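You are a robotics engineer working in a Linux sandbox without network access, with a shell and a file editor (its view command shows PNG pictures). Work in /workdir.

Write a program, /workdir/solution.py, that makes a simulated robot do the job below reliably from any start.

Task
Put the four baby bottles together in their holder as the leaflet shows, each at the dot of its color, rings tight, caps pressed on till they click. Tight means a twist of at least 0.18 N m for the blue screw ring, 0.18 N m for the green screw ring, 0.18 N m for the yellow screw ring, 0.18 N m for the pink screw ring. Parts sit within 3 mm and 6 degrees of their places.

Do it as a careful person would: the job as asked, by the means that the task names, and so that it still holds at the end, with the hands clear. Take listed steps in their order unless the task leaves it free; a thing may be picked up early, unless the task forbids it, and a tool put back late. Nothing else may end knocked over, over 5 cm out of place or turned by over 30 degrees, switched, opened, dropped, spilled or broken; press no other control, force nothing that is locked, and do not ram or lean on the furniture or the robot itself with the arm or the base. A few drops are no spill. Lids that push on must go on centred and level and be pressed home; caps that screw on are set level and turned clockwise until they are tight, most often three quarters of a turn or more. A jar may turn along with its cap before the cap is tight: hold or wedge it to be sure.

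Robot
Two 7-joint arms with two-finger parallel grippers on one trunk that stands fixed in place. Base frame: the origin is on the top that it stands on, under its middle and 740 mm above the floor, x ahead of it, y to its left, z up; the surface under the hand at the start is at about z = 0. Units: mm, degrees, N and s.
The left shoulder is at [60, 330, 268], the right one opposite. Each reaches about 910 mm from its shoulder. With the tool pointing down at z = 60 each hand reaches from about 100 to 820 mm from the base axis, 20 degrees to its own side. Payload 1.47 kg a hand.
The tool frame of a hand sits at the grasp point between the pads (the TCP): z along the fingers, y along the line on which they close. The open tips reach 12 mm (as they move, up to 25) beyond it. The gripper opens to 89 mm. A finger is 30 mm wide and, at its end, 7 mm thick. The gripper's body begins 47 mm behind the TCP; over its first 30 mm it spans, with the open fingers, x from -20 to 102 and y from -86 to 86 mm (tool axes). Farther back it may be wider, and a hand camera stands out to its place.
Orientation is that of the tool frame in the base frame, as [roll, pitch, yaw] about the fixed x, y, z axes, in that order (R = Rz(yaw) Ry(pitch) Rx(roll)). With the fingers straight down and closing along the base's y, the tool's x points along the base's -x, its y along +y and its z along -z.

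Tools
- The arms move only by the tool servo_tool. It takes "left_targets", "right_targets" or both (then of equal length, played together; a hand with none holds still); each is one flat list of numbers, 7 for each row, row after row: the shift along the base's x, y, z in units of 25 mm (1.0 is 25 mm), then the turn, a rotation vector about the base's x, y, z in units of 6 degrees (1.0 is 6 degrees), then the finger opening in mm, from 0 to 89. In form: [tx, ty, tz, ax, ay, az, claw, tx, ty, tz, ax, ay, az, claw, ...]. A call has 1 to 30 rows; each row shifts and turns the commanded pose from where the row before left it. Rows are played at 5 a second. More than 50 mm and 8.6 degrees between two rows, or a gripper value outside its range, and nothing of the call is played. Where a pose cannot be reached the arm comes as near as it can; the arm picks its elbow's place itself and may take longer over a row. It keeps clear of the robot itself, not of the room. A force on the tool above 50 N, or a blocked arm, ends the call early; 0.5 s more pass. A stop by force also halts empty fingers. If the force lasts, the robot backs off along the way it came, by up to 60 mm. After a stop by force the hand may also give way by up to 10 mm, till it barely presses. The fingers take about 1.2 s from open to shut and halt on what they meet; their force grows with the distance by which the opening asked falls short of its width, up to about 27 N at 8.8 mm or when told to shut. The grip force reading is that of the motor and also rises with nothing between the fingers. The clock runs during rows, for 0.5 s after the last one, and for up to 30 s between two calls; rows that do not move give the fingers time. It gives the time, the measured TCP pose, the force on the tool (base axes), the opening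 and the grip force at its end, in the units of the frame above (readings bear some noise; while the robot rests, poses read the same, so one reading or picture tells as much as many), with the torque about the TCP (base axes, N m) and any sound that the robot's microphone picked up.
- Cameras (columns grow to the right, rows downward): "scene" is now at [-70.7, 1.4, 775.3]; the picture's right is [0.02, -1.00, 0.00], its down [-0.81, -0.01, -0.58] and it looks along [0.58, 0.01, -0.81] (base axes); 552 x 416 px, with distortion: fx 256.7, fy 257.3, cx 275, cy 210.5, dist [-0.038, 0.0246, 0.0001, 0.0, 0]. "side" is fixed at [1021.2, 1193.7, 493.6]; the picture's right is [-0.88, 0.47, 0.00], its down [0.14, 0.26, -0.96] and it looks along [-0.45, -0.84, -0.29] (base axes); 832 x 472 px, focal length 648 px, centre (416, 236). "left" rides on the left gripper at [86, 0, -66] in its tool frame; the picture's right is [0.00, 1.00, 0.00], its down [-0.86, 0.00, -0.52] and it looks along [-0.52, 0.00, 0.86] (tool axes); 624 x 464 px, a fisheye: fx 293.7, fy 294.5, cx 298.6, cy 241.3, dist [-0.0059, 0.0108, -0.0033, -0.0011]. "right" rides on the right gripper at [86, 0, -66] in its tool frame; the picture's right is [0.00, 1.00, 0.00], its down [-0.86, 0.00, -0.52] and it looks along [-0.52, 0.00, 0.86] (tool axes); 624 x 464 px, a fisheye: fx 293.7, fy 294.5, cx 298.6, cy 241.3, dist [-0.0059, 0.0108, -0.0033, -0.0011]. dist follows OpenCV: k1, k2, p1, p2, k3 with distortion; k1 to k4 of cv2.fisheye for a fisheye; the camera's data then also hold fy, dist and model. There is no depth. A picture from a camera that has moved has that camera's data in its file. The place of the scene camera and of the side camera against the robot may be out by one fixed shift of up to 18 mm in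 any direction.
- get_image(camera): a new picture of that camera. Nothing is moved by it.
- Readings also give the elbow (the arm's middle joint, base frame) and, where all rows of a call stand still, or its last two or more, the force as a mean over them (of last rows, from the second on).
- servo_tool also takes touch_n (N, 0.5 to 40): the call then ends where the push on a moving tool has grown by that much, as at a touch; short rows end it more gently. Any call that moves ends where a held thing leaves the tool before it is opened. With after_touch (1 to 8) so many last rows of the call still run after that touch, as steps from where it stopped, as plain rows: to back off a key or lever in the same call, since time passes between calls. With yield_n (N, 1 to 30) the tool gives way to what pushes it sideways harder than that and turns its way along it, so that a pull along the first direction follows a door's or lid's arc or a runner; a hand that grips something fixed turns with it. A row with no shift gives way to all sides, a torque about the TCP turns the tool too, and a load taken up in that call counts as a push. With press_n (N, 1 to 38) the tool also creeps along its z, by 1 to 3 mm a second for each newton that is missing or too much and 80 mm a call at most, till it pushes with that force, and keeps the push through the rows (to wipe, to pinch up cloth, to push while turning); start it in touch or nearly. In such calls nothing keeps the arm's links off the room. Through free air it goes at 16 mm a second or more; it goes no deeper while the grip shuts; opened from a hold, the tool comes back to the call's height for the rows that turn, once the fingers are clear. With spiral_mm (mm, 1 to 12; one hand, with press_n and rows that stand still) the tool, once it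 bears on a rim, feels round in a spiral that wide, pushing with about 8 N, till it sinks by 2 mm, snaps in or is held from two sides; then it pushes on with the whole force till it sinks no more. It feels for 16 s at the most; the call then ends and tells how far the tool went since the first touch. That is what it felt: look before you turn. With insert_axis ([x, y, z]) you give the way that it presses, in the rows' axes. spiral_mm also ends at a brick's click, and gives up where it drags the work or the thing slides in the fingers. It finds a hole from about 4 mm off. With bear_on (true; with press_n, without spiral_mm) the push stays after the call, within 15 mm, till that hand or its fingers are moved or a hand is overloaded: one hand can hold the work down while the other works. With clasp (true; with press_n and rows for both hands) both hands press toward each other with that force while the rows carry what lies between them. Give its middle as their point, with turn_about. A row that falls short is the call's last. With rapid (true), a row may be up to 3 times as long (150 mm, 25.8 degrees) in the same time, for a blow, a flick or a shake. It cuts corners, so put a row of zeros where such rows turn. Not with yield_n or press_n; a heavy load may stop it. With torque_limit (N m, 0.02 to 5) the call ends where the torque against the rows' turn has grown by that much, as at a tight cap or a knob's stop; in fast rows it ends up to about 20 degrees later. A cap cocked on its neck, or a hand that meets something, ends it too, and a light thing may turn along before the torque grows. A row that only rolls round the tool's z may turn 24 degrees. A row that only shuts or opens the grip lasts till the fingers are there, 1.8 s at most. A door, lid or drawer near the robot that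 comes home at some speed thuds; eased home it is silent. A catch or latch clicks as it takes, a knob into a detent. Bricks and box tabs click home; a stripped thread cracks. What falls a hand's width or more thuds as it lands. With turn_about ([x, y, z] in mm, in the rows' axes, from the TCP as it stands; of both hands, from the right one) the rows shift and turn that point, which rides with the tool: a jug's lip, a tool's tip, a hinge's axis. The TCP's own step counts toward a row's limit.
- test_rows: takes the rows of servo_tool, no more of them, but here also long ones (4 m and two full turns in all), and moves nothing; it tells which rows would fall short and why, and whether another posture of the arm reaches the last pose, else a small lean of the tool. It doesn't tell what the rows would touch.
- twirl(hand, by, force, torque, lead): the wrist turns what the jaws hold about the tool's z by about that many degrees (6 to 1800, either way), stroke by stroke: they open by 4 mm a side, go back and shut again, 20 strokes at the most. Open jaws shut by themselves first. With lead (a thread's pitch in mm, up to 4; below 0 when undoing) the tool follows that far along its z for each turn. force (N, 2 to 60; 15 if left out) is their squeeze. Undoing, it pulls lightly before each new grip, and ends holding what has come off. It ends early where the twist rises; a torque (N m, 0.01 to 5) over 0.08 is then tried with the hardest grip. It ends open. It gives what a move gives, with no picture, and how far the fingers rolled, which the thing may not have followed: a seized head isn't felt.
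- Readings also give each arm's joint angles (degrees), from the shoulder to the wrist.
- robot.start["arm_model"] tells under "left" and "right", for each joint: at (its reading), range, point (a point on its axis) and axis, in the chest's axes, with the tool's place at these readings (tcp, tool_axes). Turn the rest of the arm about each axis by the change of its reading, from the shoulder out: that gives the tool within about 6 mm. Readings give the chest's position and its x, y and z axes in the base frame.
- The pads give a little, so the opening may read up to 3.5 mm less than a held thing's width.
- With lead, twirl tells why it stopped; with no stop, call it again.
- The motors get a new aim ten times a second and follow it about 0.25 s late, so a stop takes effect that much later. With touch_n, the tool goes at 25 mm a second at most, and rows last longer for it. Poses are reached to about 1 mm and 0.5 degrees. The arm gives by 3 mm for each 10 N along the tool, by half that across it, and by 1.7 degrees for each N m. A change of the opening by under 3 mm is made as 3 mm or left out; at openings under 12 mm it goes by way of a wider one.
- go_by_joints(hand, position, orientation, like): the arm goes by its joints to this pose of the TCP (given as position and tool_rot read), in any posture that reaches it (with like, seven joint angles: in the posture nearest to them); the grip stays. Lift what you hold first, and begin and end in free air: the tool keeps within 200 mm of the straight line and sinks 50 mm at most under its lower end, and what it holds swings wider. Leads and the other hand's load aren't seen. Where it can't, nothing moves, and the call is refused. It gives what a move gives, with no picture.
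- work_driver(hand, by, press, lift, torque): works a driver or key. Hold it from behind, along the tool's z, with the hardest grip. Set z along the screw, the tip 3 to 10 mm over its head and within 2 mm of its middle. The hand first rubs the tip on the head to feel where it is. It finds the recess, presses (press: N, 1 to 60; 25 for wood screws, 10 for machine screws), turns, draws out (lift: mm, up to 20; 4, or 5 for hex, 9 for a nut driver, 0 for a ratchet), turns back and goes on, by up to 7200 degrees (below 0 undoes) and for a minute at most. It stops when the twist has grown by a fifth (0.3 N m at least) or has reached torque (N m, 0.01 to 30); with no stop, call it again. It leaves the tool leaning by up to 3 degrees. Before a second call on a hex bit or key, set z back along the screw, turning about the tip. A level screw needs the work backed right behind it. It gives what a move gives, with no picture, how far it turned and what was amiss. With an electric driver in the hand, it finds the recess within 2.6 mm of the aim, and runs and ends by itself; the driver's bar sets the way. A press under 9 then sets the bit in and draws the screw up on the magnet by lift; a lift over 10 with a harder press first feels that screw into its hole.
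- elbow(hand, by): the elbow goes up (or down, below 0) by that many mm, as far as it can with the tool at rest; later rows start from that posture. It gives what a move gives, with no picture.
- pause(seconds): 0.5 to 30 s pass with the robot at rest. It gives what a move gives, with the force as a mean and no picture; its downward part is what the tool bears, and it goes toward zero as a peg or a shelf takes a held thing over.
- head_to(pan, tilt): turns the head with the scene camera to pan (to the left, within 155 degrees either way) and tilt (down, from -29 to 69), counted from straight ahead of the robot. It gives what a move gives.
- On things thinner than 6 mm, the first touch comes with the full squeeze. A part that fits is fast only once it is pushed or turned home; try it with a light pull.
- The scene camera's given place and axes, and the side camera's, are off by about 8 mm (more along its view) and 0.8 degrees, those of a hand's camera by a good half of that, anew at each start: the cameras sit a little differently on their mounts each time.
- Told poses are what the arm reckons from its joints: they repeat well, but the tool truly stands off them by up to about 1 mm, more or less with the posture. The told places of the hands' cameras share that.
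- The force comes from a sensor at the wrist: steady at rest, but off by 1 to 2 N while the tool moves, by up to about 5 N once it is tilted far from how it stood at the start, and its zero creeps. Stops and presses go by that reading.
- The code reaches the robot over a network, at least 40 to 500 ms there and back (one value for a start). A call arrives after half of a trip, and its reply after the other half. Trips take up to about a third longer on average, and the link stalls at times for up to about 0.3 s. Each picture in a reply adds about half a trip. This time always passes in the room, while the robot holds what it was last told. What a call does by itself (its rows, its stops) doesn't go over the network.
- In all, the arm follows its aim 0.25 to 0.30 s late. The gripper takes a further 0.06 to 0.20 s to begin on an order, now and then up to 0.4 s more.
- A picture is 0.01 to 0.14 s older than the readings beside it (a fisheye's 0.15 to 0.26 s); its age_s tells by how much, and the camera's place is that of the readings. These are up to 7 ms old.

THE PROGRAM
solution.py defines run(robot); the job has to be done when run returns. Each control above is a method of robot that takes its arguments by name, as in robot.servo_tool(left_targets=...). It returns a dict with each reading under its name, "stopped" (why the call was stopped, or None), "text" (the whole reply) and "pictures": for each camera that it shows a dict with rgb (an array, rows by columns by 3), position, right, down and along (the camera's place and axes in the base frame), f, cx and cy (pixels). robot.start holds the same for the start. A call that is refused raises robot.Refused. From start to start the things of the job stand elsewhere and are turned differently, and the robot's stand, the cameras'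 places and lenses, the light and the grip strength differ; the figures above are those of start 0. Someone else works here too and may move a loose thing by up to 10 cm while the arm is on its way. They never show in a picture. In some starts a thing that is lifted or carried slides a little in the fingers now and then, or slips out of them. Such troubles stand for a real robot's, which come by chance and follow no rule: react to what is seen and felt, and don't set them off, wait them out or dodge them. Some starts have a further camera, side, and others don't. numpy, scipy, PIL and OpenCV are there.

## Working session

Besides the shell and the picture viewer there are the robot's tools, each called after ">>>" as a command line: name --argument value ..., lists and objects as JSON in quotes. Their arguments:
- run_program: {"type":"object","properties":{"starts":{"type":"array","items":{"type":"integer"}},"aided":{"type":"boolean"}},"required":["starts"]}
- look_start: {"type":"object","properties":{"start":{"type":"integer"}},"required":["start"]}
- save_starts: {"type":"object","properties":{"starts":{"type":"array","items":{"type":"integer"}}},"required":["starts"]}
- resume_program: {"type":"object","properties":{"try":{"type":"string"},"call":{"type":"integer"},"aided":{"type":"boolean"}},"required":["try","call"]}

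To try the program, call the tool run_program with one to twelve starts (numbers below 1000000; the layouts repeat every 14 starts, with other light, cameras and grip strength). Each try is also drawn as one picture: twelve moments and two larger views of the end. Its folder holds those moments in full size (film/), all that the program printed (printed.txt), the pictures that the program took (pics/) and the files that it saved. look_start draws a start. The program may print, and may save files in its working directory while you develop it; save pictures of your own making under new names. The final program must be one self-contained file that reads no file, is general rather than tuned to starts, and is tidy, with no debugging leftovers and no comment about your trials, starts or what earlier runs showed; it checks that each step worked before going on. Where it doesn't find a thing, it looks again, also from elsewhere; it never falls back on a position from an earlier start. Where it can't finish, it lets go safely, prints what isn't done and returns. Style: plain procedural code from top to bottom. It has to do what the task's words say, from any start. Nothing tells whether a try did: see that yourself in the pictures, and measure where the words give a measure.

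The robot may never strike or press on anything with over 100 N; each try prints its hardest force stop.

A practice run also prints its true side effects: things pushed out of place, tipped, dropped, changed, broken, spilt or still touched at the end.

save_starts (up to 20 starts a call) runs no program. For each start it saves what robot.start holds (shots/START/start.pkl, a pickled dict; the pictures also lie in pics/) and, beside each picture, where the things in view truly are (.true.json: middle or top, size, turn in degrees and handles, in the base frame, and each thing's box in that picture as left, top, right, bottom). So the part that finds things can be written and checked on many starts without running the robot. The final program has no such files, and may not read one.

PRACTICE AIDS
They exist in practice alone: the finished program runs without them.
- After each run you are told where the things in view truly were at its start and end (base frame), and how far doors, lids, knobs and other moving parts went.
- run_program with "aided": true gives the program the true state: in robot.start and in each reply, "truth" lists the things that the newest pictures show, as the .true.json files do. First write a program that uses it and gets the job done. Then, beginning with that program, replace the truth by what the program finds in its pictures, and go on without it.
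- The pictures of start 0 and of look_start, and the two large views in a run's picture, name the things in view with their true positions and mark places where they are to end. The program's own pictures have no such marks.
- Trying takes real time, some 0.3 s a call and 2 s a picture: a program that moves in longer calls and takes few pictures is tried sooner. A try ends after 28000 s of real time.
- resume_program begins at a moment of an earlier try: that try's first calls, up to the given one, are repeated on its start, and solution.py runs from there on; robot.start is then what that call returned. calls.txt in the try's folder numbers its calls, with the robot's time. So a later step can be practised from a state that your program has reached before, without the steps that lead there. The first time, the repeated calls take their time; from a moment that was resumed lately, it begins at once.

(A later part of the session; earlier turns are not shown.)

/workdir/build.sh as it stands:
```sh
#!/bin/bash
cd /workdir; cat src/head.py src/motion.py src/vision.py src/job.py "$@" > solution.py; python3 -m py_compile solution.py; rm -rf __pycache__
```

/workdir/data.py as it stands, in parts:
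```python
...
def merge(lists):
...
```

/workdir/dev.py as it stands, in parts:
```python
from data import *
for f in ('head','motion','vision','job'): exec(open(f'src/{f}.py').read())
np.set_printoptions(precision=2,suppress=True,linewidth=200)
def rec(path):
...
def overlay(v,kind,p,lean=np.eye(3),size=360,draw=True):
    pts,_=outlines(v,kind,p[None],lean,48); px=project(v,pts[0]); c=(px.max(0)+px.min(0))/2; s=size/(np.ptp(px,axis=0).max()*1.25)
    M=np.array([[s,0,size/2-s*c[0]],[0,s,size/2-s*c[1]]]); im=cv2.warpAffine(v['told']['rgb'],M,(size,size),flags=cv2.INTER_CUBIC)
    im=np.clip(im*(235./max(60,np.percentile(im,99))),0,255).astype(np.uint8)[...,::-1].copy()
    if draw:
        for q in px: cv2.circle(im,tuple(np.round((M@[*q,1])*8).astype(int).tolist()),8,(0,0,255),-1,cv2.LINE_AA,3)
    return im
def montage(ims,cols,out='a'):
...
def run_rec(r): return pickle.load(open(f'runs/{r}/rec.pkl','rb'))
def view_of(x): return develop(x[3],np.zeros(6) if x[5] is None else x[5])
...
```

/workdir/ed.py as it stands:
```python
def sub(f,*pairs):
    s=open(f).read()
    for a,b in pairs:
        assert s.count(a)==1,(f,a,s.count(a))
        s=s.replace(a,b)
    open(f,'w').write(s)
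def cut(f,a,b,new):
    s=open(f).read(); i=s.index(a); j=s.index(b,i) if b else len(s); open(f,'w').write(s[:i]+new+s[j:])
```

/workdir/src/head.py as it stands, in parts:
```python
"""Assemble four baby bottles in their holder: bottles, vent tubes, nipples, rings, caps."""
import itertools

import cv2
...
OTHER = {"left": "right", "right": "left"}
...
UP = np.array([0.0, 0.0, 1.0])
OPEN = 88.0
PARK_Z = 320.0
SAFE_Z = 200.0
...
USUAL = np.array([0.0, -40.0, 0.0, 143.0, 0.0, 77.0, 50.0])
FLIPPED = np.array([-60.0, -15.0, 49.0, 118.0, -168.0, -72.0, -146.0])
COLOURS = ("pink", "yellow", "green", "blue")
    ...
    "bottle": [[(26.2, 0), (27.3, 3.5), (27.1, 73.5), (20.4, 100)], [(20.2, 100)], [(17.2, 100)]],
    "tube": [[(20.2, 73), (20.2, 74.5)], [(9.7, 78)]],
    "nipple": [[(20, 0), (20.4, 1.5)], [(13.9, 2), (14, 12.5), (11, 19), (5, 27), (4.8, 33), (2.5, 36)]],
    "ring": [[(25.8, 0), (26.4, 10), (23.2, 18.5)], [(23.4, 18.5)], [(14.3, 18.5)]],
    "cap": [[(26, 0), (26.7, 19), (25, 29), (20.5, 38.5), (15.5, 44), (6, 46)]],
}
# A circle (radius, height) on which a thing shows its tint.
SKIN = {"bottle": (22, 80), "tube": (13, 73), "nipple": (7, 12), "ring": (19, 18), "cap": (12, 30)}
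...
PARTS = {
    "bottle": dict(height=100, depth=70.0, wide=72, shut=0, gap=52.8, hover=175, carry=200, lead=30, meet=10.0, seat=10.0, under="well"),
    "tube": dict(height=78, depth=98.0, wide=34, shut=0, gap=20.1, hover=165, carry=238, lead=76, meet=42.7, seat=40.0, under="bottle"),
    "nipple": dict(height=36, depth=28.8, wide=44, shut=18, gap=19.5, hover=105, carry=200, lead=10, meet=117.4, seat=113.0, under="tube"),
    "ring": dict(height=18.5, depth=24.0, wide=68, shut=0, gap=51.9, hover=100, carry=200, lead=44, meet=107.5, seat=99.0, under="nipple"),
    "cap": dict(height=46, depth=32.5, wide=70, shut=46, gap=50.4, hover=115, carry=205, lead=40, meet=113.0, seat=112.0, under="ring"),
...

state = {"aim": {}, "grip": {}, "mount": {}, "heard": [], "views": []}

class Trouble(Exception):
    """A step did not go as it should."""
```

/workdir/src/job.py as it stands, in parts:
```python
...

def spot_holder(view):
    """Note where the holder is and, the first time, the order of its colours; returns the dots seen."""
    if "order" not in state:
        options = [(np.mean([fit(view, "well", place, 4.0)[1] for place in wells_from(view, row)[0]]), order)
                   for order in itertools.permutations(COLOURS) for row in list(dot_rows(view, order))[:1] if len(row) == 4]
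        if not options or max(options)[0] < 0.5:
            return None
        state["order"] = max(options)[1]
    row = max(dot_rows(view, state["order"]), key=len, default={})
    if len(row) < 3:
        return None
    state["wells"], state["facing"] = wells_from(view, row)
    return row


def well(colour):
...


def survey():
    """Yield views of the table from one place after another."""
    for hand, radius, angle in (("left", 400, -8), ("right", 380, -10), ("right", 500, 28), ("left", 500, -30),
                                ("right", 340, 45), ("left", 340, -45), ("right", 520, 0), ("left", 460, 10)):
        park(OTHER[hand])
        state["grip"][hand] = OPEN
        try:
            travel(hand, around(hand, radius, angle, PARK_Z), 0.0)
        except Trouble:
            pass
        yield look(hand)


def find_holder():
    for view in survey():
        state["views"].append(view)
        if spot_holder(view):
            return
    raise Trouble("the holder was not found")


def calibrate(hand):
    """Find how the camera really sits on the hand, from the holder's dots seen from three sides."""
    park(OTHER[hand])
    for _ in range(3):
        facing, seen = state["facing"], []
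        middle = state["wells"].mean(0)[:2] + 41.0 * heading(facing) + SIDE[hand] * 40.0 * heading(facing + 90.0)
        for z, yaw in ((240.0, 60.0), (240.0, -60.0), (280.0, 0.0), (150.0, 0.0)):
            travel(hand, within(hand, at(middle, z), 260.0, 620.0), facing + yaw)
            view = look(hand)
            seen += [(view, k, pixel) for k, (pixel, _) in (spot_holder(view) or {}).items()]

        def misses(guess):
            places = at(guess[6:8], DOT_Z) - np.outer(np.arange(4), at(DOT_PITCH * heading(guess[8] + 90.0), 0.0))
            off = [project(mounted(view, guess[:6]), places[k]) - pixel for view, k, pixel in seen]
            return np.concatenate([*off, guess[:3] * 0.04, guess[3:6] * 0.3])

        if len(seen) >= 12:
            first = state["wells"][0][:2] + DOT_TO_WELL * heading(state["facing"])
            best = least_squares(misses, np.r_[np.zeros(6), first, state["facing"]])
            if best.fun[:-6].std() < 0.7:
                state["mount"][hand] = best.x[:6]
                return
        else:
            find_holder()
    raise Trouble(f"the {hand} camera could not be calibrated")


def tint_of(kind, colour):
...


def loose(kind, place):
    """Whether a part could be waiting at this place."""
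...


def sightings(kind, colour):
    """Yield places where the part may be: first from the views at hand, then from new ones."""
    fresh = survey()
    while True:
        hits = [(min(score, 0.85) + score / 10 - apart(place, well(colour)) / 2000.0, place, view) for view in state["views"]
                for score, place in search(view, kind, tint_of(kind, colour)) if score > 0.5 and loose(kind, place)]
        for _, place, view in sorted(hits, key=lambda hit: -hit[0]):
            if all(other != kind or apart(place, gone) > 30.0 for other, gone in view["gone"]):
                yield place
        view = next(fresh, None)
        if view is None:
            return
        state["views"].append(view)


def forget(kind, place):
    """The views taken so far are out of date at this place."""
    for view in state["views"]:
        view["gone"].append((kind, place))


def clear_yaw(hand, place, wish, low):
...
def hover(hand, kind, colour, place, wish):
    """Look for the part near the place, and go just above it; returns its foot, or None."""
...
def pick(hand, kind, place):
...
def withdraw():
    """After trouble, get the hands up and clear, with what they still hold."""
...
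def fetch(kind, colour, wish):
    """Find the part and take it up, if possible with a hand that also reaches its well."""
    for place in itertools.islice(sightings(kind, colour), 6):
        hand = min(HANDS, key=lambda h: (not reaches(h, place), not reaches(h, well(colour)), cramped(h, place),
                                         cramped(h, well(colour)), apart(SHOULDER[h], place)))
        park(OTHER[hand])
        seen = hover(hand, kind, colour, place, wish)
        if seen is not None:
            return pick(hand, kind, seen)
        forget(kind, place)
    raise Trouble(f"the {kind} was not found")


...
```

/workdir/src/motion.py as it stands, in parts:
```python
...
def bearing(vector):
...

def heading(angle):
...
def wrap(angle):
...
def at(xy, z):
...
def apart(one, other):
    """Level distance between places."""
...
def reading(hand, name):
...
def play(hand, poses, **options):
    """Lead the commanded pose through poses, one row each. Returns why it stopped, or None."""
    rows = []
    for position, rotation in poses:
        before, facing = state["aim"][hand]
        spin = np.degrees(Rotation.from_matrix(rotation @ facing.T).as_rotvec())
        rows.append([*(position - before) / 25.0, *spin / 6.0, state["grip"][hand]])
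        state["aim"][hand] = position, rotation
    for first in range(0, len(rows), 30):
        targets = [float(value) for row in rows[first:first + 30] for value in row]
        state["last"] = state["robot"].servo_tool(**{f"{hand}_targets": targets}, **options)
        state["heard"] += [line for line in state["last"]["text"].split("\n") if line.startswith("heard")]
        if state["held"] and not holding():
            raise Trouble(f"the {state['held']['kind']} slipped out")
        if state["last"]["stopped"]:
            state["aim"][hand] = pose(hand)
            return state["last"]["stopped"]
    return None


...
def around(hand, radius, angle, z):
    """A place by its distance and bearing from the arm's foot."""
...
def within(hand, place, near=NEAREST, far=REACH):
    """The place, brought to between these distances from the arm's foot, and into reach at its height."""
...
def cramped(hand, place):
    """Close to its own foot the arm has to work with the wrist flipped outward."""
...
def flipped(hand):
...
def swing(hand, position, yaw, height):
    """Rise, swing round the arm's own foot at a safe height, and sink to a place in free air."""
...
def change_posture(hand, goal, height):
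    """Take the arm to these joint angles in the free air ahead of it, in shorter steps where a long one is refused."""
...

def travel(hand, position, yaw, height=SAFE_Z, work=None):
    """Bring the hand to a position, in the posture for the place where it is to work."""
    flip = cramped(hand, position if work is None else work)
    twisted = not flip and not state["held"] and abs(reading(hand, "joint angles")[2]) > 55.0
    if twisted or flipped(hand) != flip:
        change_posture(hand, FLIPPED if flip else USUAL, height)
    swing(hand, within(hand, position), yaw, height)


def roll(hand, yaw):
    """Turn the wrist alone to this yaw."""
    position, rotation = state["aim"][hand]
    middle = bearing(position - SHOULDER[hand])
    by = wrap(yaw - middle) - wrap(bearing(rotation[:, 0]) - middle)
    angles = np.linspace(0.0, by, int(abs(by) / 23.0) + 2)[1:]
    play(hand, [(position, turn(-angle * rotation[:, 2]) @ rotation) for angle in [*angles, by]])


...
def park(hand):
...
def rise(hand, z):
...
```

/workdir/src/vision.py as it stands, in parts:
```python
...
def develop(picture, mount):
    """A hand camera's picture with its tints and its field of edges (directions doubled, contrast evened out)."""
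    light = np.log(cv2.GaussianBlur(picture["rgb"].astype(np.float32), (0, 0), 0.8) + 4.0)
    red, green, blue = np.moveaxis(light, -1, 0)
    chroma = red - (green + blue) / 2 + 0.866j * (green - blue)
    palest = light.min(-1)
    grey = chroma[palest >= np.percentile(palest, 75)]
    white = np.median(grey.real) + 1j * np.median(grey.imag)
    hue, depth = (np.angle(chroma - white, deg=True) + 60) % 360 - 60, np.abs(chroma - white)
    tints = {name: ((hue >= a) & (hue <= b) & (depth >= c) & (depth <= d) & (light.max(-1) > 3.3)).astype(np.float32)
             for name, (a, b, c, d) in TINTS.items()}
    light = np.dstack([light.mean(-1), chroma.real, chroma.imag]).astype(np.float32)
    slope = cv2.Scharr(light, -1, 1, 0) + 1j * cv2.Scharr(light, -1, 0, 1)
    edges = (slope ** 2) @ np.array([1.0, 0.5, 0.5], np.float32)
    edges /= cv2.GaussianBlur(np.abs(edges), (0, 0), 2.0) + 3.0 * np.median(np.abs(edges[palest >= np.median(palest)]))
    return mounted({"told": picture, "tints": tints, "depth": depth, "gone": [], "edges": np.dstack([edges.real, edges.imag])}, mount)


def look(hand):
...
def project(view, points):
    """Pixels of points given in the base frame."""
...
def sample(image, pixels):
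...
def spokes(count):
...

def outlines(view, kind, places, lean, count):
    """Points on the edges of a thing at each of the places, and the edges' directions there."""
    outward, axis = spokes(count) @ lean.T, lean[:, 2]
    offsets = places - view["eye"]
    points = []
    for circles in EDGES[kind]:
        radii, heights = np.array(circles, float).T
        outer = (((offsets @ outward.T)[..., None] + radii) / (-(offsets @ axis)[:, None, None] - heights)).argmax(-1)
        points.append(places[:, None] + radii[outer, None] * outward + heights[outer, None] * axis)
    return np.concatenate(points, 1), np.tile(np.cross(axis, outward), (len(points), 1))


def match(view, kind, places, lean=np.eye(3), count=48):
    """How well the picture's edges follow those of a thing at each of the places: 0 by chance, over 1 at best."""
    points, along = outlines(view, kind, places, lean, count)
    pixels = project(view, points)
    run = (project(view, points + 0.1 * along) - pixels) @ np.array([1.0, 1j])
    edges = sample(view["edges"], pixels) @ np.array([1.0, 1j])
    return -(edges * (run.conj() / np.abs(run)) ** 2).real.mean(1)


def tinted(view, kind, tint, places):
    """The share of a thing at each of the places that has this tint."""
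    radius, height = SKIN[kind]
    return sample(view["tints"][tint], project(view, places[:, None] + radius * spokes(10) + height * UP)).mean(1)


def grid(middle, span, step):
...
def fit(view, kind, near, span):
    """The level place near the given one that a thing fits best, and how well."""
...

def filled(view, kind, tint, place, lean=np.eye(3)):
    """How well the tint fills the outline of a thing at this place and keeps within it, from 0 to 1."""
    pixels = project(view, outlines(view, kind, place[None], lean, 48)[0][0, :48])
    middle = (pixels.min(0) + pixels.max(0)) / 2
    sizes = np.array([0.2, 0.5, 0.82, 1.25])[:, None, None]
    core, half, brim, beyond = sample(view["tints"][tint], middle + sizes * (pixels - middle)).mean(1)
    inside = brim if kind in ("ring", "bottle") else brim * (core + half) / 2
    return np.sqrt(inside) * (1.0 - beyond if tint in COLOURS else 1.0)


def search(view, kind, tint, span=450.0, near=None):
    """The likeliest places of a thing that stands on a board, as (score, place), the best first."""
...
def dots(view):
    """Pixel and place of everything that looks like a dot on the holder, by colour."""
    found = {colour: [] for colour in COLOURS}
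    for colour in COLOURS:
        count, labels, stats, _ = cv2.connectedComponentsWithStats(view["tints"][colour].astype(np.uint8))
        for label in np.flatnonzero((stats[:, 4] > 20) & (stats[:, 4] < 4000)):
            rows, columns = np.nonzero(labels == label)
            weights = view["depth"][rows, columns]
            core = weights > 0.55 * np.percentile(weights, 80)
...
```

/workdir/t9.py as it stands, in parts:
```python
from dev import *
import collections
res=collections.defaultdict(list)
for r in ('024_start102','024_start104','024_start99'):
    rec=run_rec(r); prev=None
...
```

View /workdir/v/a.png

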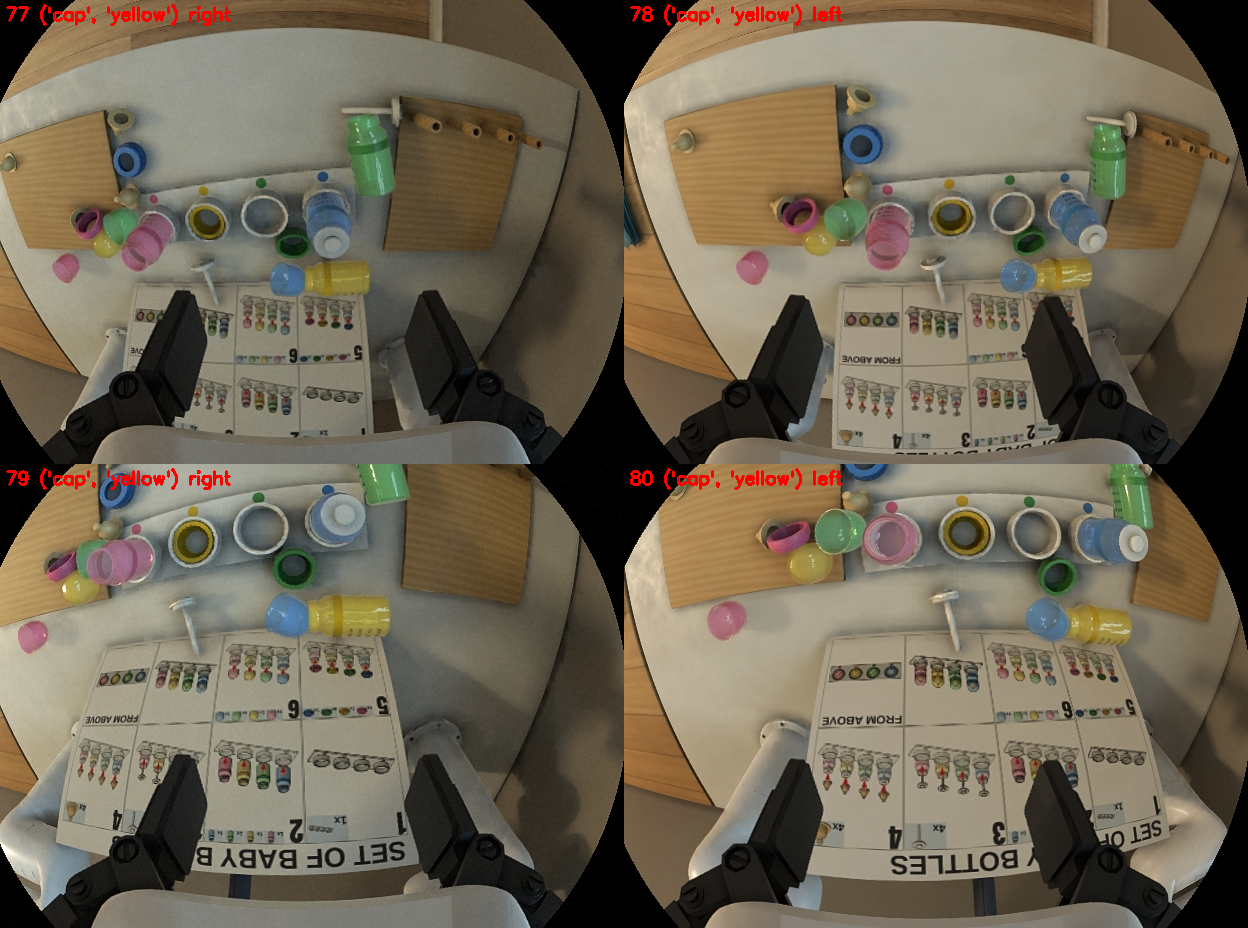

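```bash
cd /workdir; cat > /tmp/a.py <<'E'
from dev import *
from scipy.optimize import minimize
from multiprocessing import Pool
def one(r):
    R=run_rec(r); out=[]
    for i in range(1,len(R)):
        a,b=R[i-1],R[i]
        if a[0] and a[0][-1]=='hover' and b[0] and b[0][-1]=='hover' and a[1]==b[1] and b[4][0][2]<a[4][0][2]-10 and b[9]:
            kind=b[1][0]; va,vb=view_of(a),view_of(b)
            p=at(b[4][0],13. if kind=='tube' else 10.)
            p,s=fit(vb,kind,p,4.)
            if s<.7: continue
            f=lambda q:-match(va,kind,q[None])[0]-match(vb,kind,q[None])[0]
            q=minimize(f,p,method='Nelder-Mead',options={'initial_simplex':p+np.vstack([np.zeros(3),np.eye(3)*.7]),'xatol':.02,'fatol':1e-4}).x
            ts=[t for t in b[9] if kind in t['name'] and apart(np.array(t['centre']),p)<6]
            d=(at(ts[0]['centre'],0)-at(p,0))@b[4][1] if ts else np.full(3,np.nan)
            out.append((kind,*d[:2],*((q-p)@b[4][1]*[1,1,-1])))
    return out
rs=[os.path.basename(r) for r in glob.glob('runs/033*') if os.path.exists(r+'/rec.pkl')]
with Pool(6) as P: O=sum(P.map(one,rs),[])
for k in PARTS:
    A=np.array([o[1:] for o in O if o[0]==k]); print(k,len(A),'truth-fit',np.nanmean(A[:,:2],0),np.nanstd(A[:,:2],0),'3d-fit',np.median(A[:,2:],0),A[:,2:].std(0))
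E
nproc; free -g | head -2; time ./py /tmp/a.py
```

```text
2
               total        used        free      shared  buff/cache   available
Mem:               3           0           3           0           0           3
bottle 39 truth-fit [ 0.34 -0.09] [0.34 0.58] 3d-fit [0.14 0.04 0.15] [0.25 0.18 0.27]
tube 40 truth-fit [-1.26 -0.09] [0.39 0.64] 3d-fit [-0.91  0.01 -1.03] [0.34 0.28 0.4 ]
nipple 40 truth-fit [ 1.11 -0.33] [0.87 1.21] 3d-fit [0.59 0.01 0.87] [0.36 0.16 0.54]
ring 38 truth-fit [-0.15 -0.11] [0.97 1.1 ] 3d-fit [-0.22  0.03 -0.26] [0.42 0.14 0.54]
cap 38 truth-fit [0.77 0.03] [0.97 1.1 ] 3d-fit [ 0.27 -0.04  0.46] [0.61 0.21 0.78]
real	0m26.257s
user	0m49.746s
sys	0m1.774s
```

```bash
cd /workdir; cp -r src /tmp/src_033; cat > /tmp/e.py <<'E'
from ed import *
sub('src/head.py',
('[[(20.2, 73), (20.2, 74.5)], [(9.7, 78)]]','[[(20.2, 71.7), (20.2, 73.2)], [(9.7, 76.9)]]'),
('[[(20, 0), (20.4, 1.5)], [(13.9, 2), (14, 12.5), (11, 19), (5, 27), (4.8, 33), (2.5, 36)]]','[[(20, 1.2), (20.4, 2.7)], [(13.9, 3.2), (14, 13.7), (11, 20.2), (5, 28.2), (4.8, 34.2), (2.5, 37)]]'),
('[[(26, 0), (26.7, 19), (25, 29), (20.5, 38.5), (15.5, 44), (6, 46)]]','[[(26, 0.8), (26.7, 19.8), (25, 29.8), (20.5, 39.3), (15.5, 44.8), (6, 46.8)]]'),
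('import itertools\n','import collections\nimport itertools\n'),
('"views": []}','"views": collections.deque(maxlen=24)}'))
sub('src/vision.py',
('(light.max(-1) > 3.3)).astype(np.float32)','(light.max(-1) > 3.3)).astype(np.uint8)'),
('view["tints"][colour].astype(np.uint8))','view["tints"][colour])'),
('"gone": [], ','"gone": [], "hits": {}, '))
cut('src/motion.py','def travel(','def roll(','''def travel(hand, position, yaw, height=SAFE_Z, work=None):
    """Bring the hand to a position, in the posture for the place where it is to work, its elbow not sticking out."""
    flip = cramped(hand, position if work is None else work)
    if not flipped(hand) and not state["held"] and abs(reading(hand, "joint angles")[2]) > 40.0:
        rise(hand, height)
        state["last"] = state["robot"].elbow(hand=hand, by=150.0)
    if flipped(hand) != flip:
        change_posture(hand, FLIPPED if flip else USUAL, height)
    swing(hand, within(hand, position), yaw, height)


''')
cut('src/job.py','def survey(','def calibrate(','''def survey():
    """Yield views of the table from one place after another."""
    for hand, radius, angle in (("left", 400, -8), ("right", 380, -10), ("right", 500, 28), ("left", 500, -30),
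                                ("right", 340, 45), ("left", 340, -45), ("right", 520, 0), ("left", 460, 10)):
        state["grip"][hand] = OPEN
        try:
            park(OTHER[hand])
            travel(hand, around(hand, radius, angle, PARK_Z), 0.0)
        except Trouble:
            withdraw()
        state["views"].append(look(hand))
        yield state["views"][-1]


def find_holder():
    if not any(spot_holder(view) for view in survey()):
        raise Trouble("the holder was not found")


''')
cut('src/job.py','def sightings(','def forget(','''def sightings(kind, colour):
    """Yield places where the part may stand: first from the latest views, the clearest first, then from new ones."""
    tint, latest = tint_of(kind, colour), list(state["views"])[::-1]
    for least, views in ((0.8, latest), (0.5, latest), (0.5, survey())):
        for view in views:
            if (kind, tint) not in view["hits"]:
                view["hits"][kind, tint] = search(view, kind, tint)
            hits = [(min(score, 0.85) + score / 10 - apart(place, well(colour)) / 2000.0, place)
                    for score, place in view["hits"][kind, tint] if score > least and loose(kind, place)]
            for _, place in sorted(hits, key=lambda hit: -hit[0]):
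                if all(other != kind or apart(place, gone) > 30.0 for other, gone in view["gone"]):
                    yield place


''')
sub('src/job.py',
('''        spot_holder(view)
        hits = [(score if''','''        state["views"].append(view)
        spot_holder(view)
        hits = [(score if'''),
('''            state["views"].append(view)
            return None
        place = spot''','''            return None
        place = spot'''),
('''        seen = hover(hand, kind, colour, place, wish)
        if seen is not None:
            return pick(hand, kind, seen)
        forget(kind, place)
''','''        forget(kind, place)
        seen = hover(hand, kind, colour, place, wish)
        if seen is not None:
            return pick(hand, kind, seen)
        forget(kind, place)
'''))
E
./py /tmp/e.py; ls start0/pics; python3 - <<'E'
import cv2
a=cv2.imread('/workdir/start0/pics/000_side.png'); print(a.shape)
cv2.imwrite('/workdir/v/a.png',cv2.resize(a,None,fx=1.6,fy=1.6,interpolation=cv2.INTER_CUBIC))
E
```

```text
000_left.json
000_left.png
000_right.json
000_right.png
000_scene.json
000_scene.png
000_side.json
000_side.png
(472, 832, 3)
```

View /workdir/v/a.png

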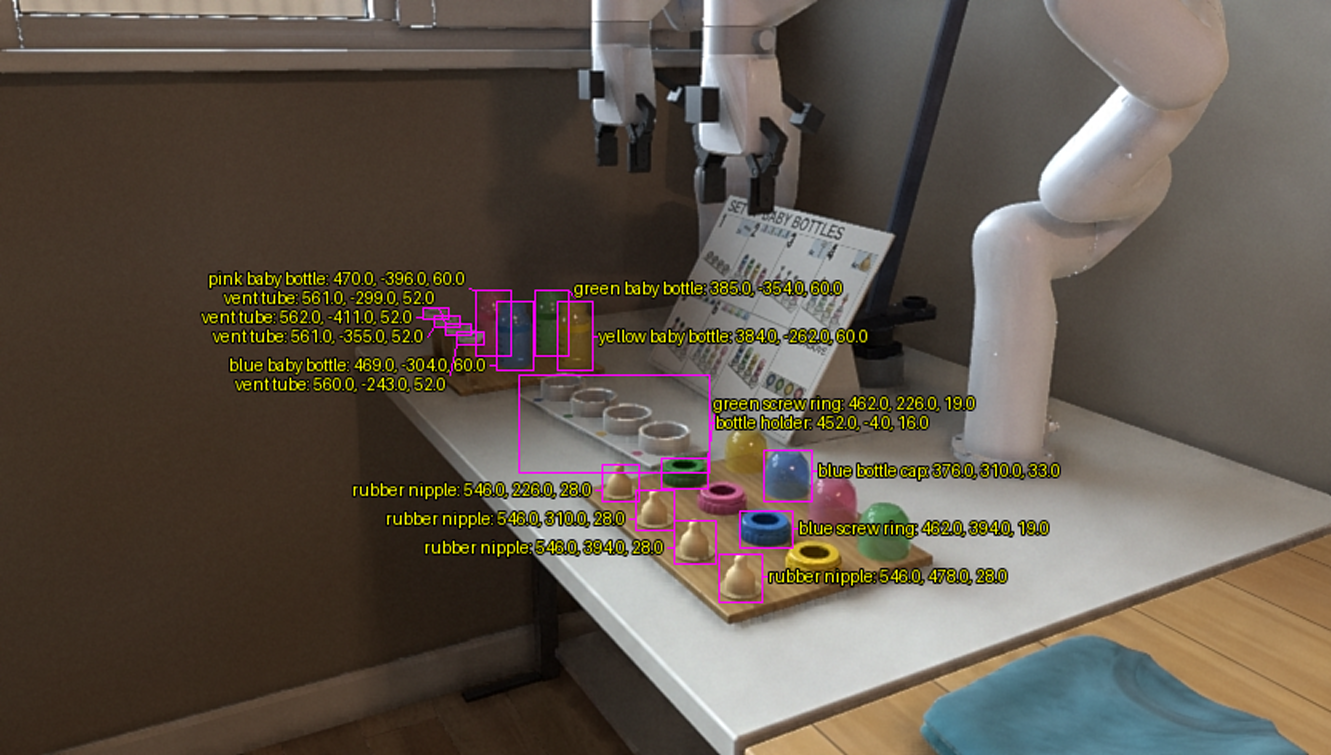

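```bash
cd /workdir; cat > /tmp/e.py <<'E'
from ed import *
sub('src/head.py',
('import itertools\n','import functools\nimport itertools\n'),
('# A circle (radius, height) on which','''# The cut (radius, height) through each part's wall, and the tilts at which it comes to rest after a fall.
WALLS = {
    "bottle": [(0, 0), (25, 0), (27.2, 3), (27.2, 73.5), (25, 79), (20.3, 84), (20.3, 100), (17.2, 100), (17.2, 80), (0, 80)],
    "tube": [(0, 0), (4.5, 0), (4.5, 64), (17.3, 64), (17.3, 70), (20.2, 70), (20.2, 73), (9.8, 73), (9.8, 77.5), (0, 77.5)],
    "nipple": [(11, 0), (20.3, 0), (20.3, 3), (14, 3), (14, 13), (11, 20), (5, 28), (4.8, 33), (2.5, 36.5), (0, 37), (0, 24), (11, 13)],
    "ring": [(22, 0), (26.2, 0), (26.2, 10), (23.3, 10), (23.3, 18.5), (14.3, 18.5), (14.3, 16), (22, 16)],
    "cap": [(24, 0), (26.2, 0), (26.7, 19), (25, 29), (20.5, 39), (15.5, 44), (6, 46.5), (0, 46.5), (0, 43), (18, 38), (24, 20)],
}
RESTS = {"bottle": (90,), "tube": (80, 180), "nipple": (0, 30, 90, 115, 140), "ring": (0, 20, 90, 160, 180), "cap": (0, 20, 95, 118, 180)}
# A circle (radius, height) on which'''))
sub('src/vision.py',
('''def match(view, kind, places, lean=np.eye(3), count=48):
    """How well the picture's edges follow those of a thing at each of the places: 0 by chance, over 1 at best."""
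    points, along = outlines(view, kind, places, lean, count)
    pixels''','''def follows(view, points, along):
    """How well the picture's edges follow each set of points in its directions: 0 by chance, over 1 at best."""
    pixels'''),
('''def tinted(''','''def match(view, kind, places, count=48):
    return follows(view, *outlines(view, kind, places, count))


def tinted('''),
('def outlines(view, kind, places, lean, count):','def outlines(view, kind, places, count):'),
('''    """Points on the edges of a thing at each of the places, and the edges' directions there."""
    outward, axis = spokes(count) @ lean.T, lean[:, 2]
    offsets = places - view["eye"]
''','''    """Points on the edges of an upright thing at each of the places, and the edges' directions there."""
    outward, offsets = spokes(count), places - view["eye"]
'''),
('(-(offsets @ axis)[:, None, None] - heights)','(-offsets[:, 2, None, None] - heights)'),
('heights[outer, None] * axis)','heights[outer, None] * UP)'),
('np.cross(axis, outward)','np.cross(UP, outward)'),
('def filled(view, kind, tint, place, lean=np.eye(3)):','def filled(view, kind, tint, place):'),
('place[None], lean, 48)','place[None], 48)'))
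sub('dev.py',('place[None],lean,48','place[None],48') if 0 else ('p[None],lean,48','p[None],48'))
E
./py /tmp/e.py; cat > src/fallen.py <<'E'
# ---------------------------------------------------------------- seeing a part that has fallen

def unit(vectors):
    return vectors / (np.linalg.norm(vectors, axis=-1, keepdims=True) + 1e-9)


@functools.cache
def contours(kind):
    """Points on a part's visible edges, from its middle, and their directions, for an eye 0, 2, ... 180 degrees off its axis."""
    corners = np.array(WALLS[kind], float)
    solid = cv2.erode(cv2.fillPoly(np.zeros((420, 130), np.uint8), [(corners * 4 + [0, 8]).astype(np.int32)], 1), np.ones((5, 5)))
    table = []
    for across, up in heading(90.0 - np.arange(0.0, 181.0, 2.0)).T:
        marks = []
        for before, corner, after in zip(np.roll(corners, 1, 0), corners, np.roll(corners, -1, 0)):
            if wrap(bearing(after - corner) - bearing(corner - before)) > 45.0:
                marks += [(*corner, angle, 0.0, 0.0, 1.0) for angle in np.linspace(0.0, 2 * np.pi, int(corner[0] * 3), False)]
            wider, higher = after - corner
            if abs(wider * up) < abs(higher * across) and corner[0] + after[0] > 0.0:
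                grazing = np.arccos(wider * up / (higher * across))
                marks += [(*(corner + share * (after - corner)), angle, wider, higher, 0.0) for angle in (-grazing, grazing)
                          for share in np.arange(0.5, np.hypot(wider, higher), 1.0) / np.hypot(wider, higher)]
        radius, height, angle, wider, higher, round_ = np.array(marks).T
        outward = np.stack([np.cos(angle), np.sin(angle), 0.0 * angle], 1)
        points = radius[:, None] * outward + np.outer(height, UP)
        along = unit(wider[:, None] * outward + np.outer(higher, UP) + round_[:, None] * np.cross(UP, outward))
        rays = points[:, None] + np.outer(np.arange(1.0, 110.0), [across, 0.0, up])
        hidden = sample(solid, np.stack([np.hypot(rays[..., 0], rays[..., 1]) * 4, rays[..., 2] * 4 + 8], -1)).any(1)
        shown = np.flatnonzero(~hidden)
        shown = shown[np.linspace(0, len(shown) - 1, 96).astype(int)]
        table.append((points[shown] - PARTS[kind]["height"] / 2 * UP, along[shown]))
    return np.array(table)


def contour(view, kind, middles, axes, stride=1):
    """Points on the visible edges of a part with each of these middles and axes, and their directions."""
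    sights = unit(view["eye"] - middles)
    sideways = unit(np.cross(axes, sights))
    frames = np.stack([np.cross(sideways, axes), sideways, axes], 1)
    marks = contours(kind)[np.rint(np.degrees(np.arccos((axes * sights).sum(1))) / 2.0).astype(int), :, ::stride] @ frames[:, None]
    return middles[:, None] + marks[:, 0], marks[:, 1]


def refine(views, kind, middle, axis):
    """The pose near the given one that these views bear out best, as (score, middle, axis)."""
    nudges = np.array(list(itertools.product((0.0, -1.0, 1.0), repeat=5)))
    for step in (3.0, 3.0, 2.0, 2.0, 1.5, 1.0, 1.0, 0.5):
        middles = middle + step * nudges[:, :3] @ [[1.0, 0.0, 0.0], [0.0, 1.0, 0.0], (middle - views[0]["eye"]) / (middle - views[0]["eye"])[2]]
        axes = unit(axis + 2.0 * step / max(PARTS[kind]["height"], 40.0) * nudges[:, 3:] @ np.linalg.svd([axis])[2][1:])
        scores = np.mean([follows(view, *contour(view, kind, middles, axes)) for view in views], 0)
        middle, axis = middles[scores.argmax()], axes[scores.argmax()]
    return scores.max(), middle, axis


def search_fallen(views, kind, tint, near, span):
    """The likeliest poses of a part that rests in any way, as (score, middle, axis), the best first."""
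    view, height, found = views[0], PARTS[kind]["height"], []
    radii, heights = (np.array(WALLS[kind]) - [0.0, height / 2]).T
    busy = cv2.blur(np.linalg.norm(view["edges"], axis=-1), (15, 15))
    for tilt in RESTS[kind]:
        up, across = heading(tilt)
        places = grid(at(near, 5.0 + max(radii * across - heights * up)), span, view["eye"][2] / 110.0)
        pixels = project(view, places[:, None] + 5.0 * spokes(6))
        places = places[(sample(view["tints"][tint], pixels).mean(1) > 0.4) & (sample(busy, pixels).mean(1) > (0.4 if kind == "tube" else 0.0))]
        for axis in across * spokes(1 + int(across * max(height, 40.0) * 0.6)) + up * UP if len(places) else ():
            scores = follows(view, *contour(view, kind, places, np.tile(axis, (len(places), 1)), 3))
            found += [(scores[k], places[k], axis) for k in np.argsort(-scores)[:20]]
    best = []
    for _, middle, axis in sorted(found, key=lambda item: -item[0]):
        if len(best) < 24 and all(apart(middle, other) > 12.0 or axis @ way < 0.85 for other, way in best):
            best.append((middle, axis))
    return sorted((refine(views, kind, *guess) for guess in best), key=lambda item: -item[0])


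E
sed -i "s/('head','motion','vision','job')/('head','motion','vision','fallen','job')/" dev.py; sed -i 's#src/vision.py src/job.py#src/vision.py src/fallen.py src/job.py#' build.sh
cat >> dev.py <<'E'
def overlay2(v,kind,m,a,size=200,text=''):
    px=project(v,contour(v,kind,m[None],a[None])[0][0]); c=(px.max(0)+px.min(0))/2; s=size/(np.ptp(px,axis=0).max()*1.4)
    M=np.array([[s,0,size/2-s*c[0]],[0,s,size/2-s*c[1]]]); im=cv2.warpAffine(v['told']['rgb'],M,(size,size),flags=cv2.INTER_CUBIC)
    im=np.clip(im*(235./max(60,np.percentile(im,99))),0,255).astype(np.uint8)[...,::-1].copy()
    for q in px: cv2.circle(im,tuple(np.round((M@[*q,1])*8).astype(int).tolist()),6,(0,0,255),-1,cv2.LINE_AA,3)
    cv2.putText(im,text,(2,12),0,0.4,(255,0,0),1); return im
E
cat > /tmp/f.py <<'E'
from dev import *
import time,sys
R=run_rec('031_start'+sys.argv[1]); idx=[i for i,x in enumerate(R) if 'end' in x[0]]
T=merge([R[i][9] for i in idx]); vs=[view_of(R[idx[k]]) for k in (2,3,4)]
ims=[]
for kind,cols in (('bottle',('green','yellow')),('tube',(None,)),('nipple',(None,)),('ring',COLOURS),('cap',COLOURS)):
    for c in cols:
        t=time.time(); F=search_fallen(vs,kind,tint_of(kind,c),np.array([450,0.]),300.); seen=[]
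        for s,m,a in F:
            if any(apart(m,o)<15 for o in seen) or len(seen)>=(1 if c else 6): continue
            seen.append(m); tr=[t for n,ts in T.items() if kind in n for t in ts if apart(np.array(t['centre']),m)<20]
            tilt=np.degrees(np.arccos(a[2])); ims.append(overlay2(vs[0],kind,m,a,text=f'{kind} {c} {s:.2f} {tilt:.0f}'))
            print(kind,c,f'{s:.2f}',m.round(),round(tilt),'|',*[(np.round(m-t['centre']).tolist(),t['tilt']) for t in tr[:1]],f'{time.time()-t:.1f}s')
montage(ims,6)
E
./py /tmp/f.py 161
```

```text
bottle green 1.01 [ 496. -185.   24.] 90 | ([-0.0, -2.0, -3.0], 90) 1.6s
bottle yellow 1.09 [ 296. -151.   24.] 91 | ([-2.0, -1.0, -3.0], 90) 1.3s
tube None 0.85 [291.  57.  23.] 98 | ([1.0, 1.0, -5.0], 106) 3.8s
tube None 0.76 [ 552. -188.    9.] 71 | ([-0.0, -3.0, -3.0], 77) 3.8s
tube None 0.69 [276.  54.  27.] 88 | ([-14.0, -2.0, -1.0], 106) 3.8s
tube None 0.64 [281. -30.  21.] 71 | 3.8s
tube None 0.63 [471. 174.  12.] 68 | 3.8s
tube None 0.60 [285.  22.  16.] 72 | 3.8s
nipple None 0.94 [551. 167.   8.] 115 | ([-0.0, 1.0, -3.0], 115) 3.9s
nipple None 0.89 [406.  38.  11.] 178 | 3.9s
nipple None 0.84 [443. 175.  22.] 22 | ([-1.0, 1.0, -2.0], 22) 3.9s
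nipple None 0.74 [361. 236.  29.] 142 | 3.9s
nipple None 0.59 [571. 158.   7.] 143 | 3.9s
nipple None 0.59 [ 360. -244.   26.] 46 | 3.9s
ring pink 0.83 [409. 250.  40.] 118 | 1.6s
ring yellow 1.15 [399.  40.  21.] 177 | 1.3s
ring green 1.06 [357. -83.  14.] 164 | ([-1.0, 0.0, -1.0], 164) 1.4s
ring blue 1.50 [497. 160.   8.] 6 | ([0.0, 0.0, -1.0], 0) 1.4s
cap pink 0.98 [401. 264.  28.] 129 | 1.7s
cap yellow 1.21 [401.  39.  37.] 11 | 1.6s
cap green 1.00 [ 473. -190.   28.] 81 | 1.5s
cap blue 1.44 [498. 151.  22.] 30 | 1.4s
```

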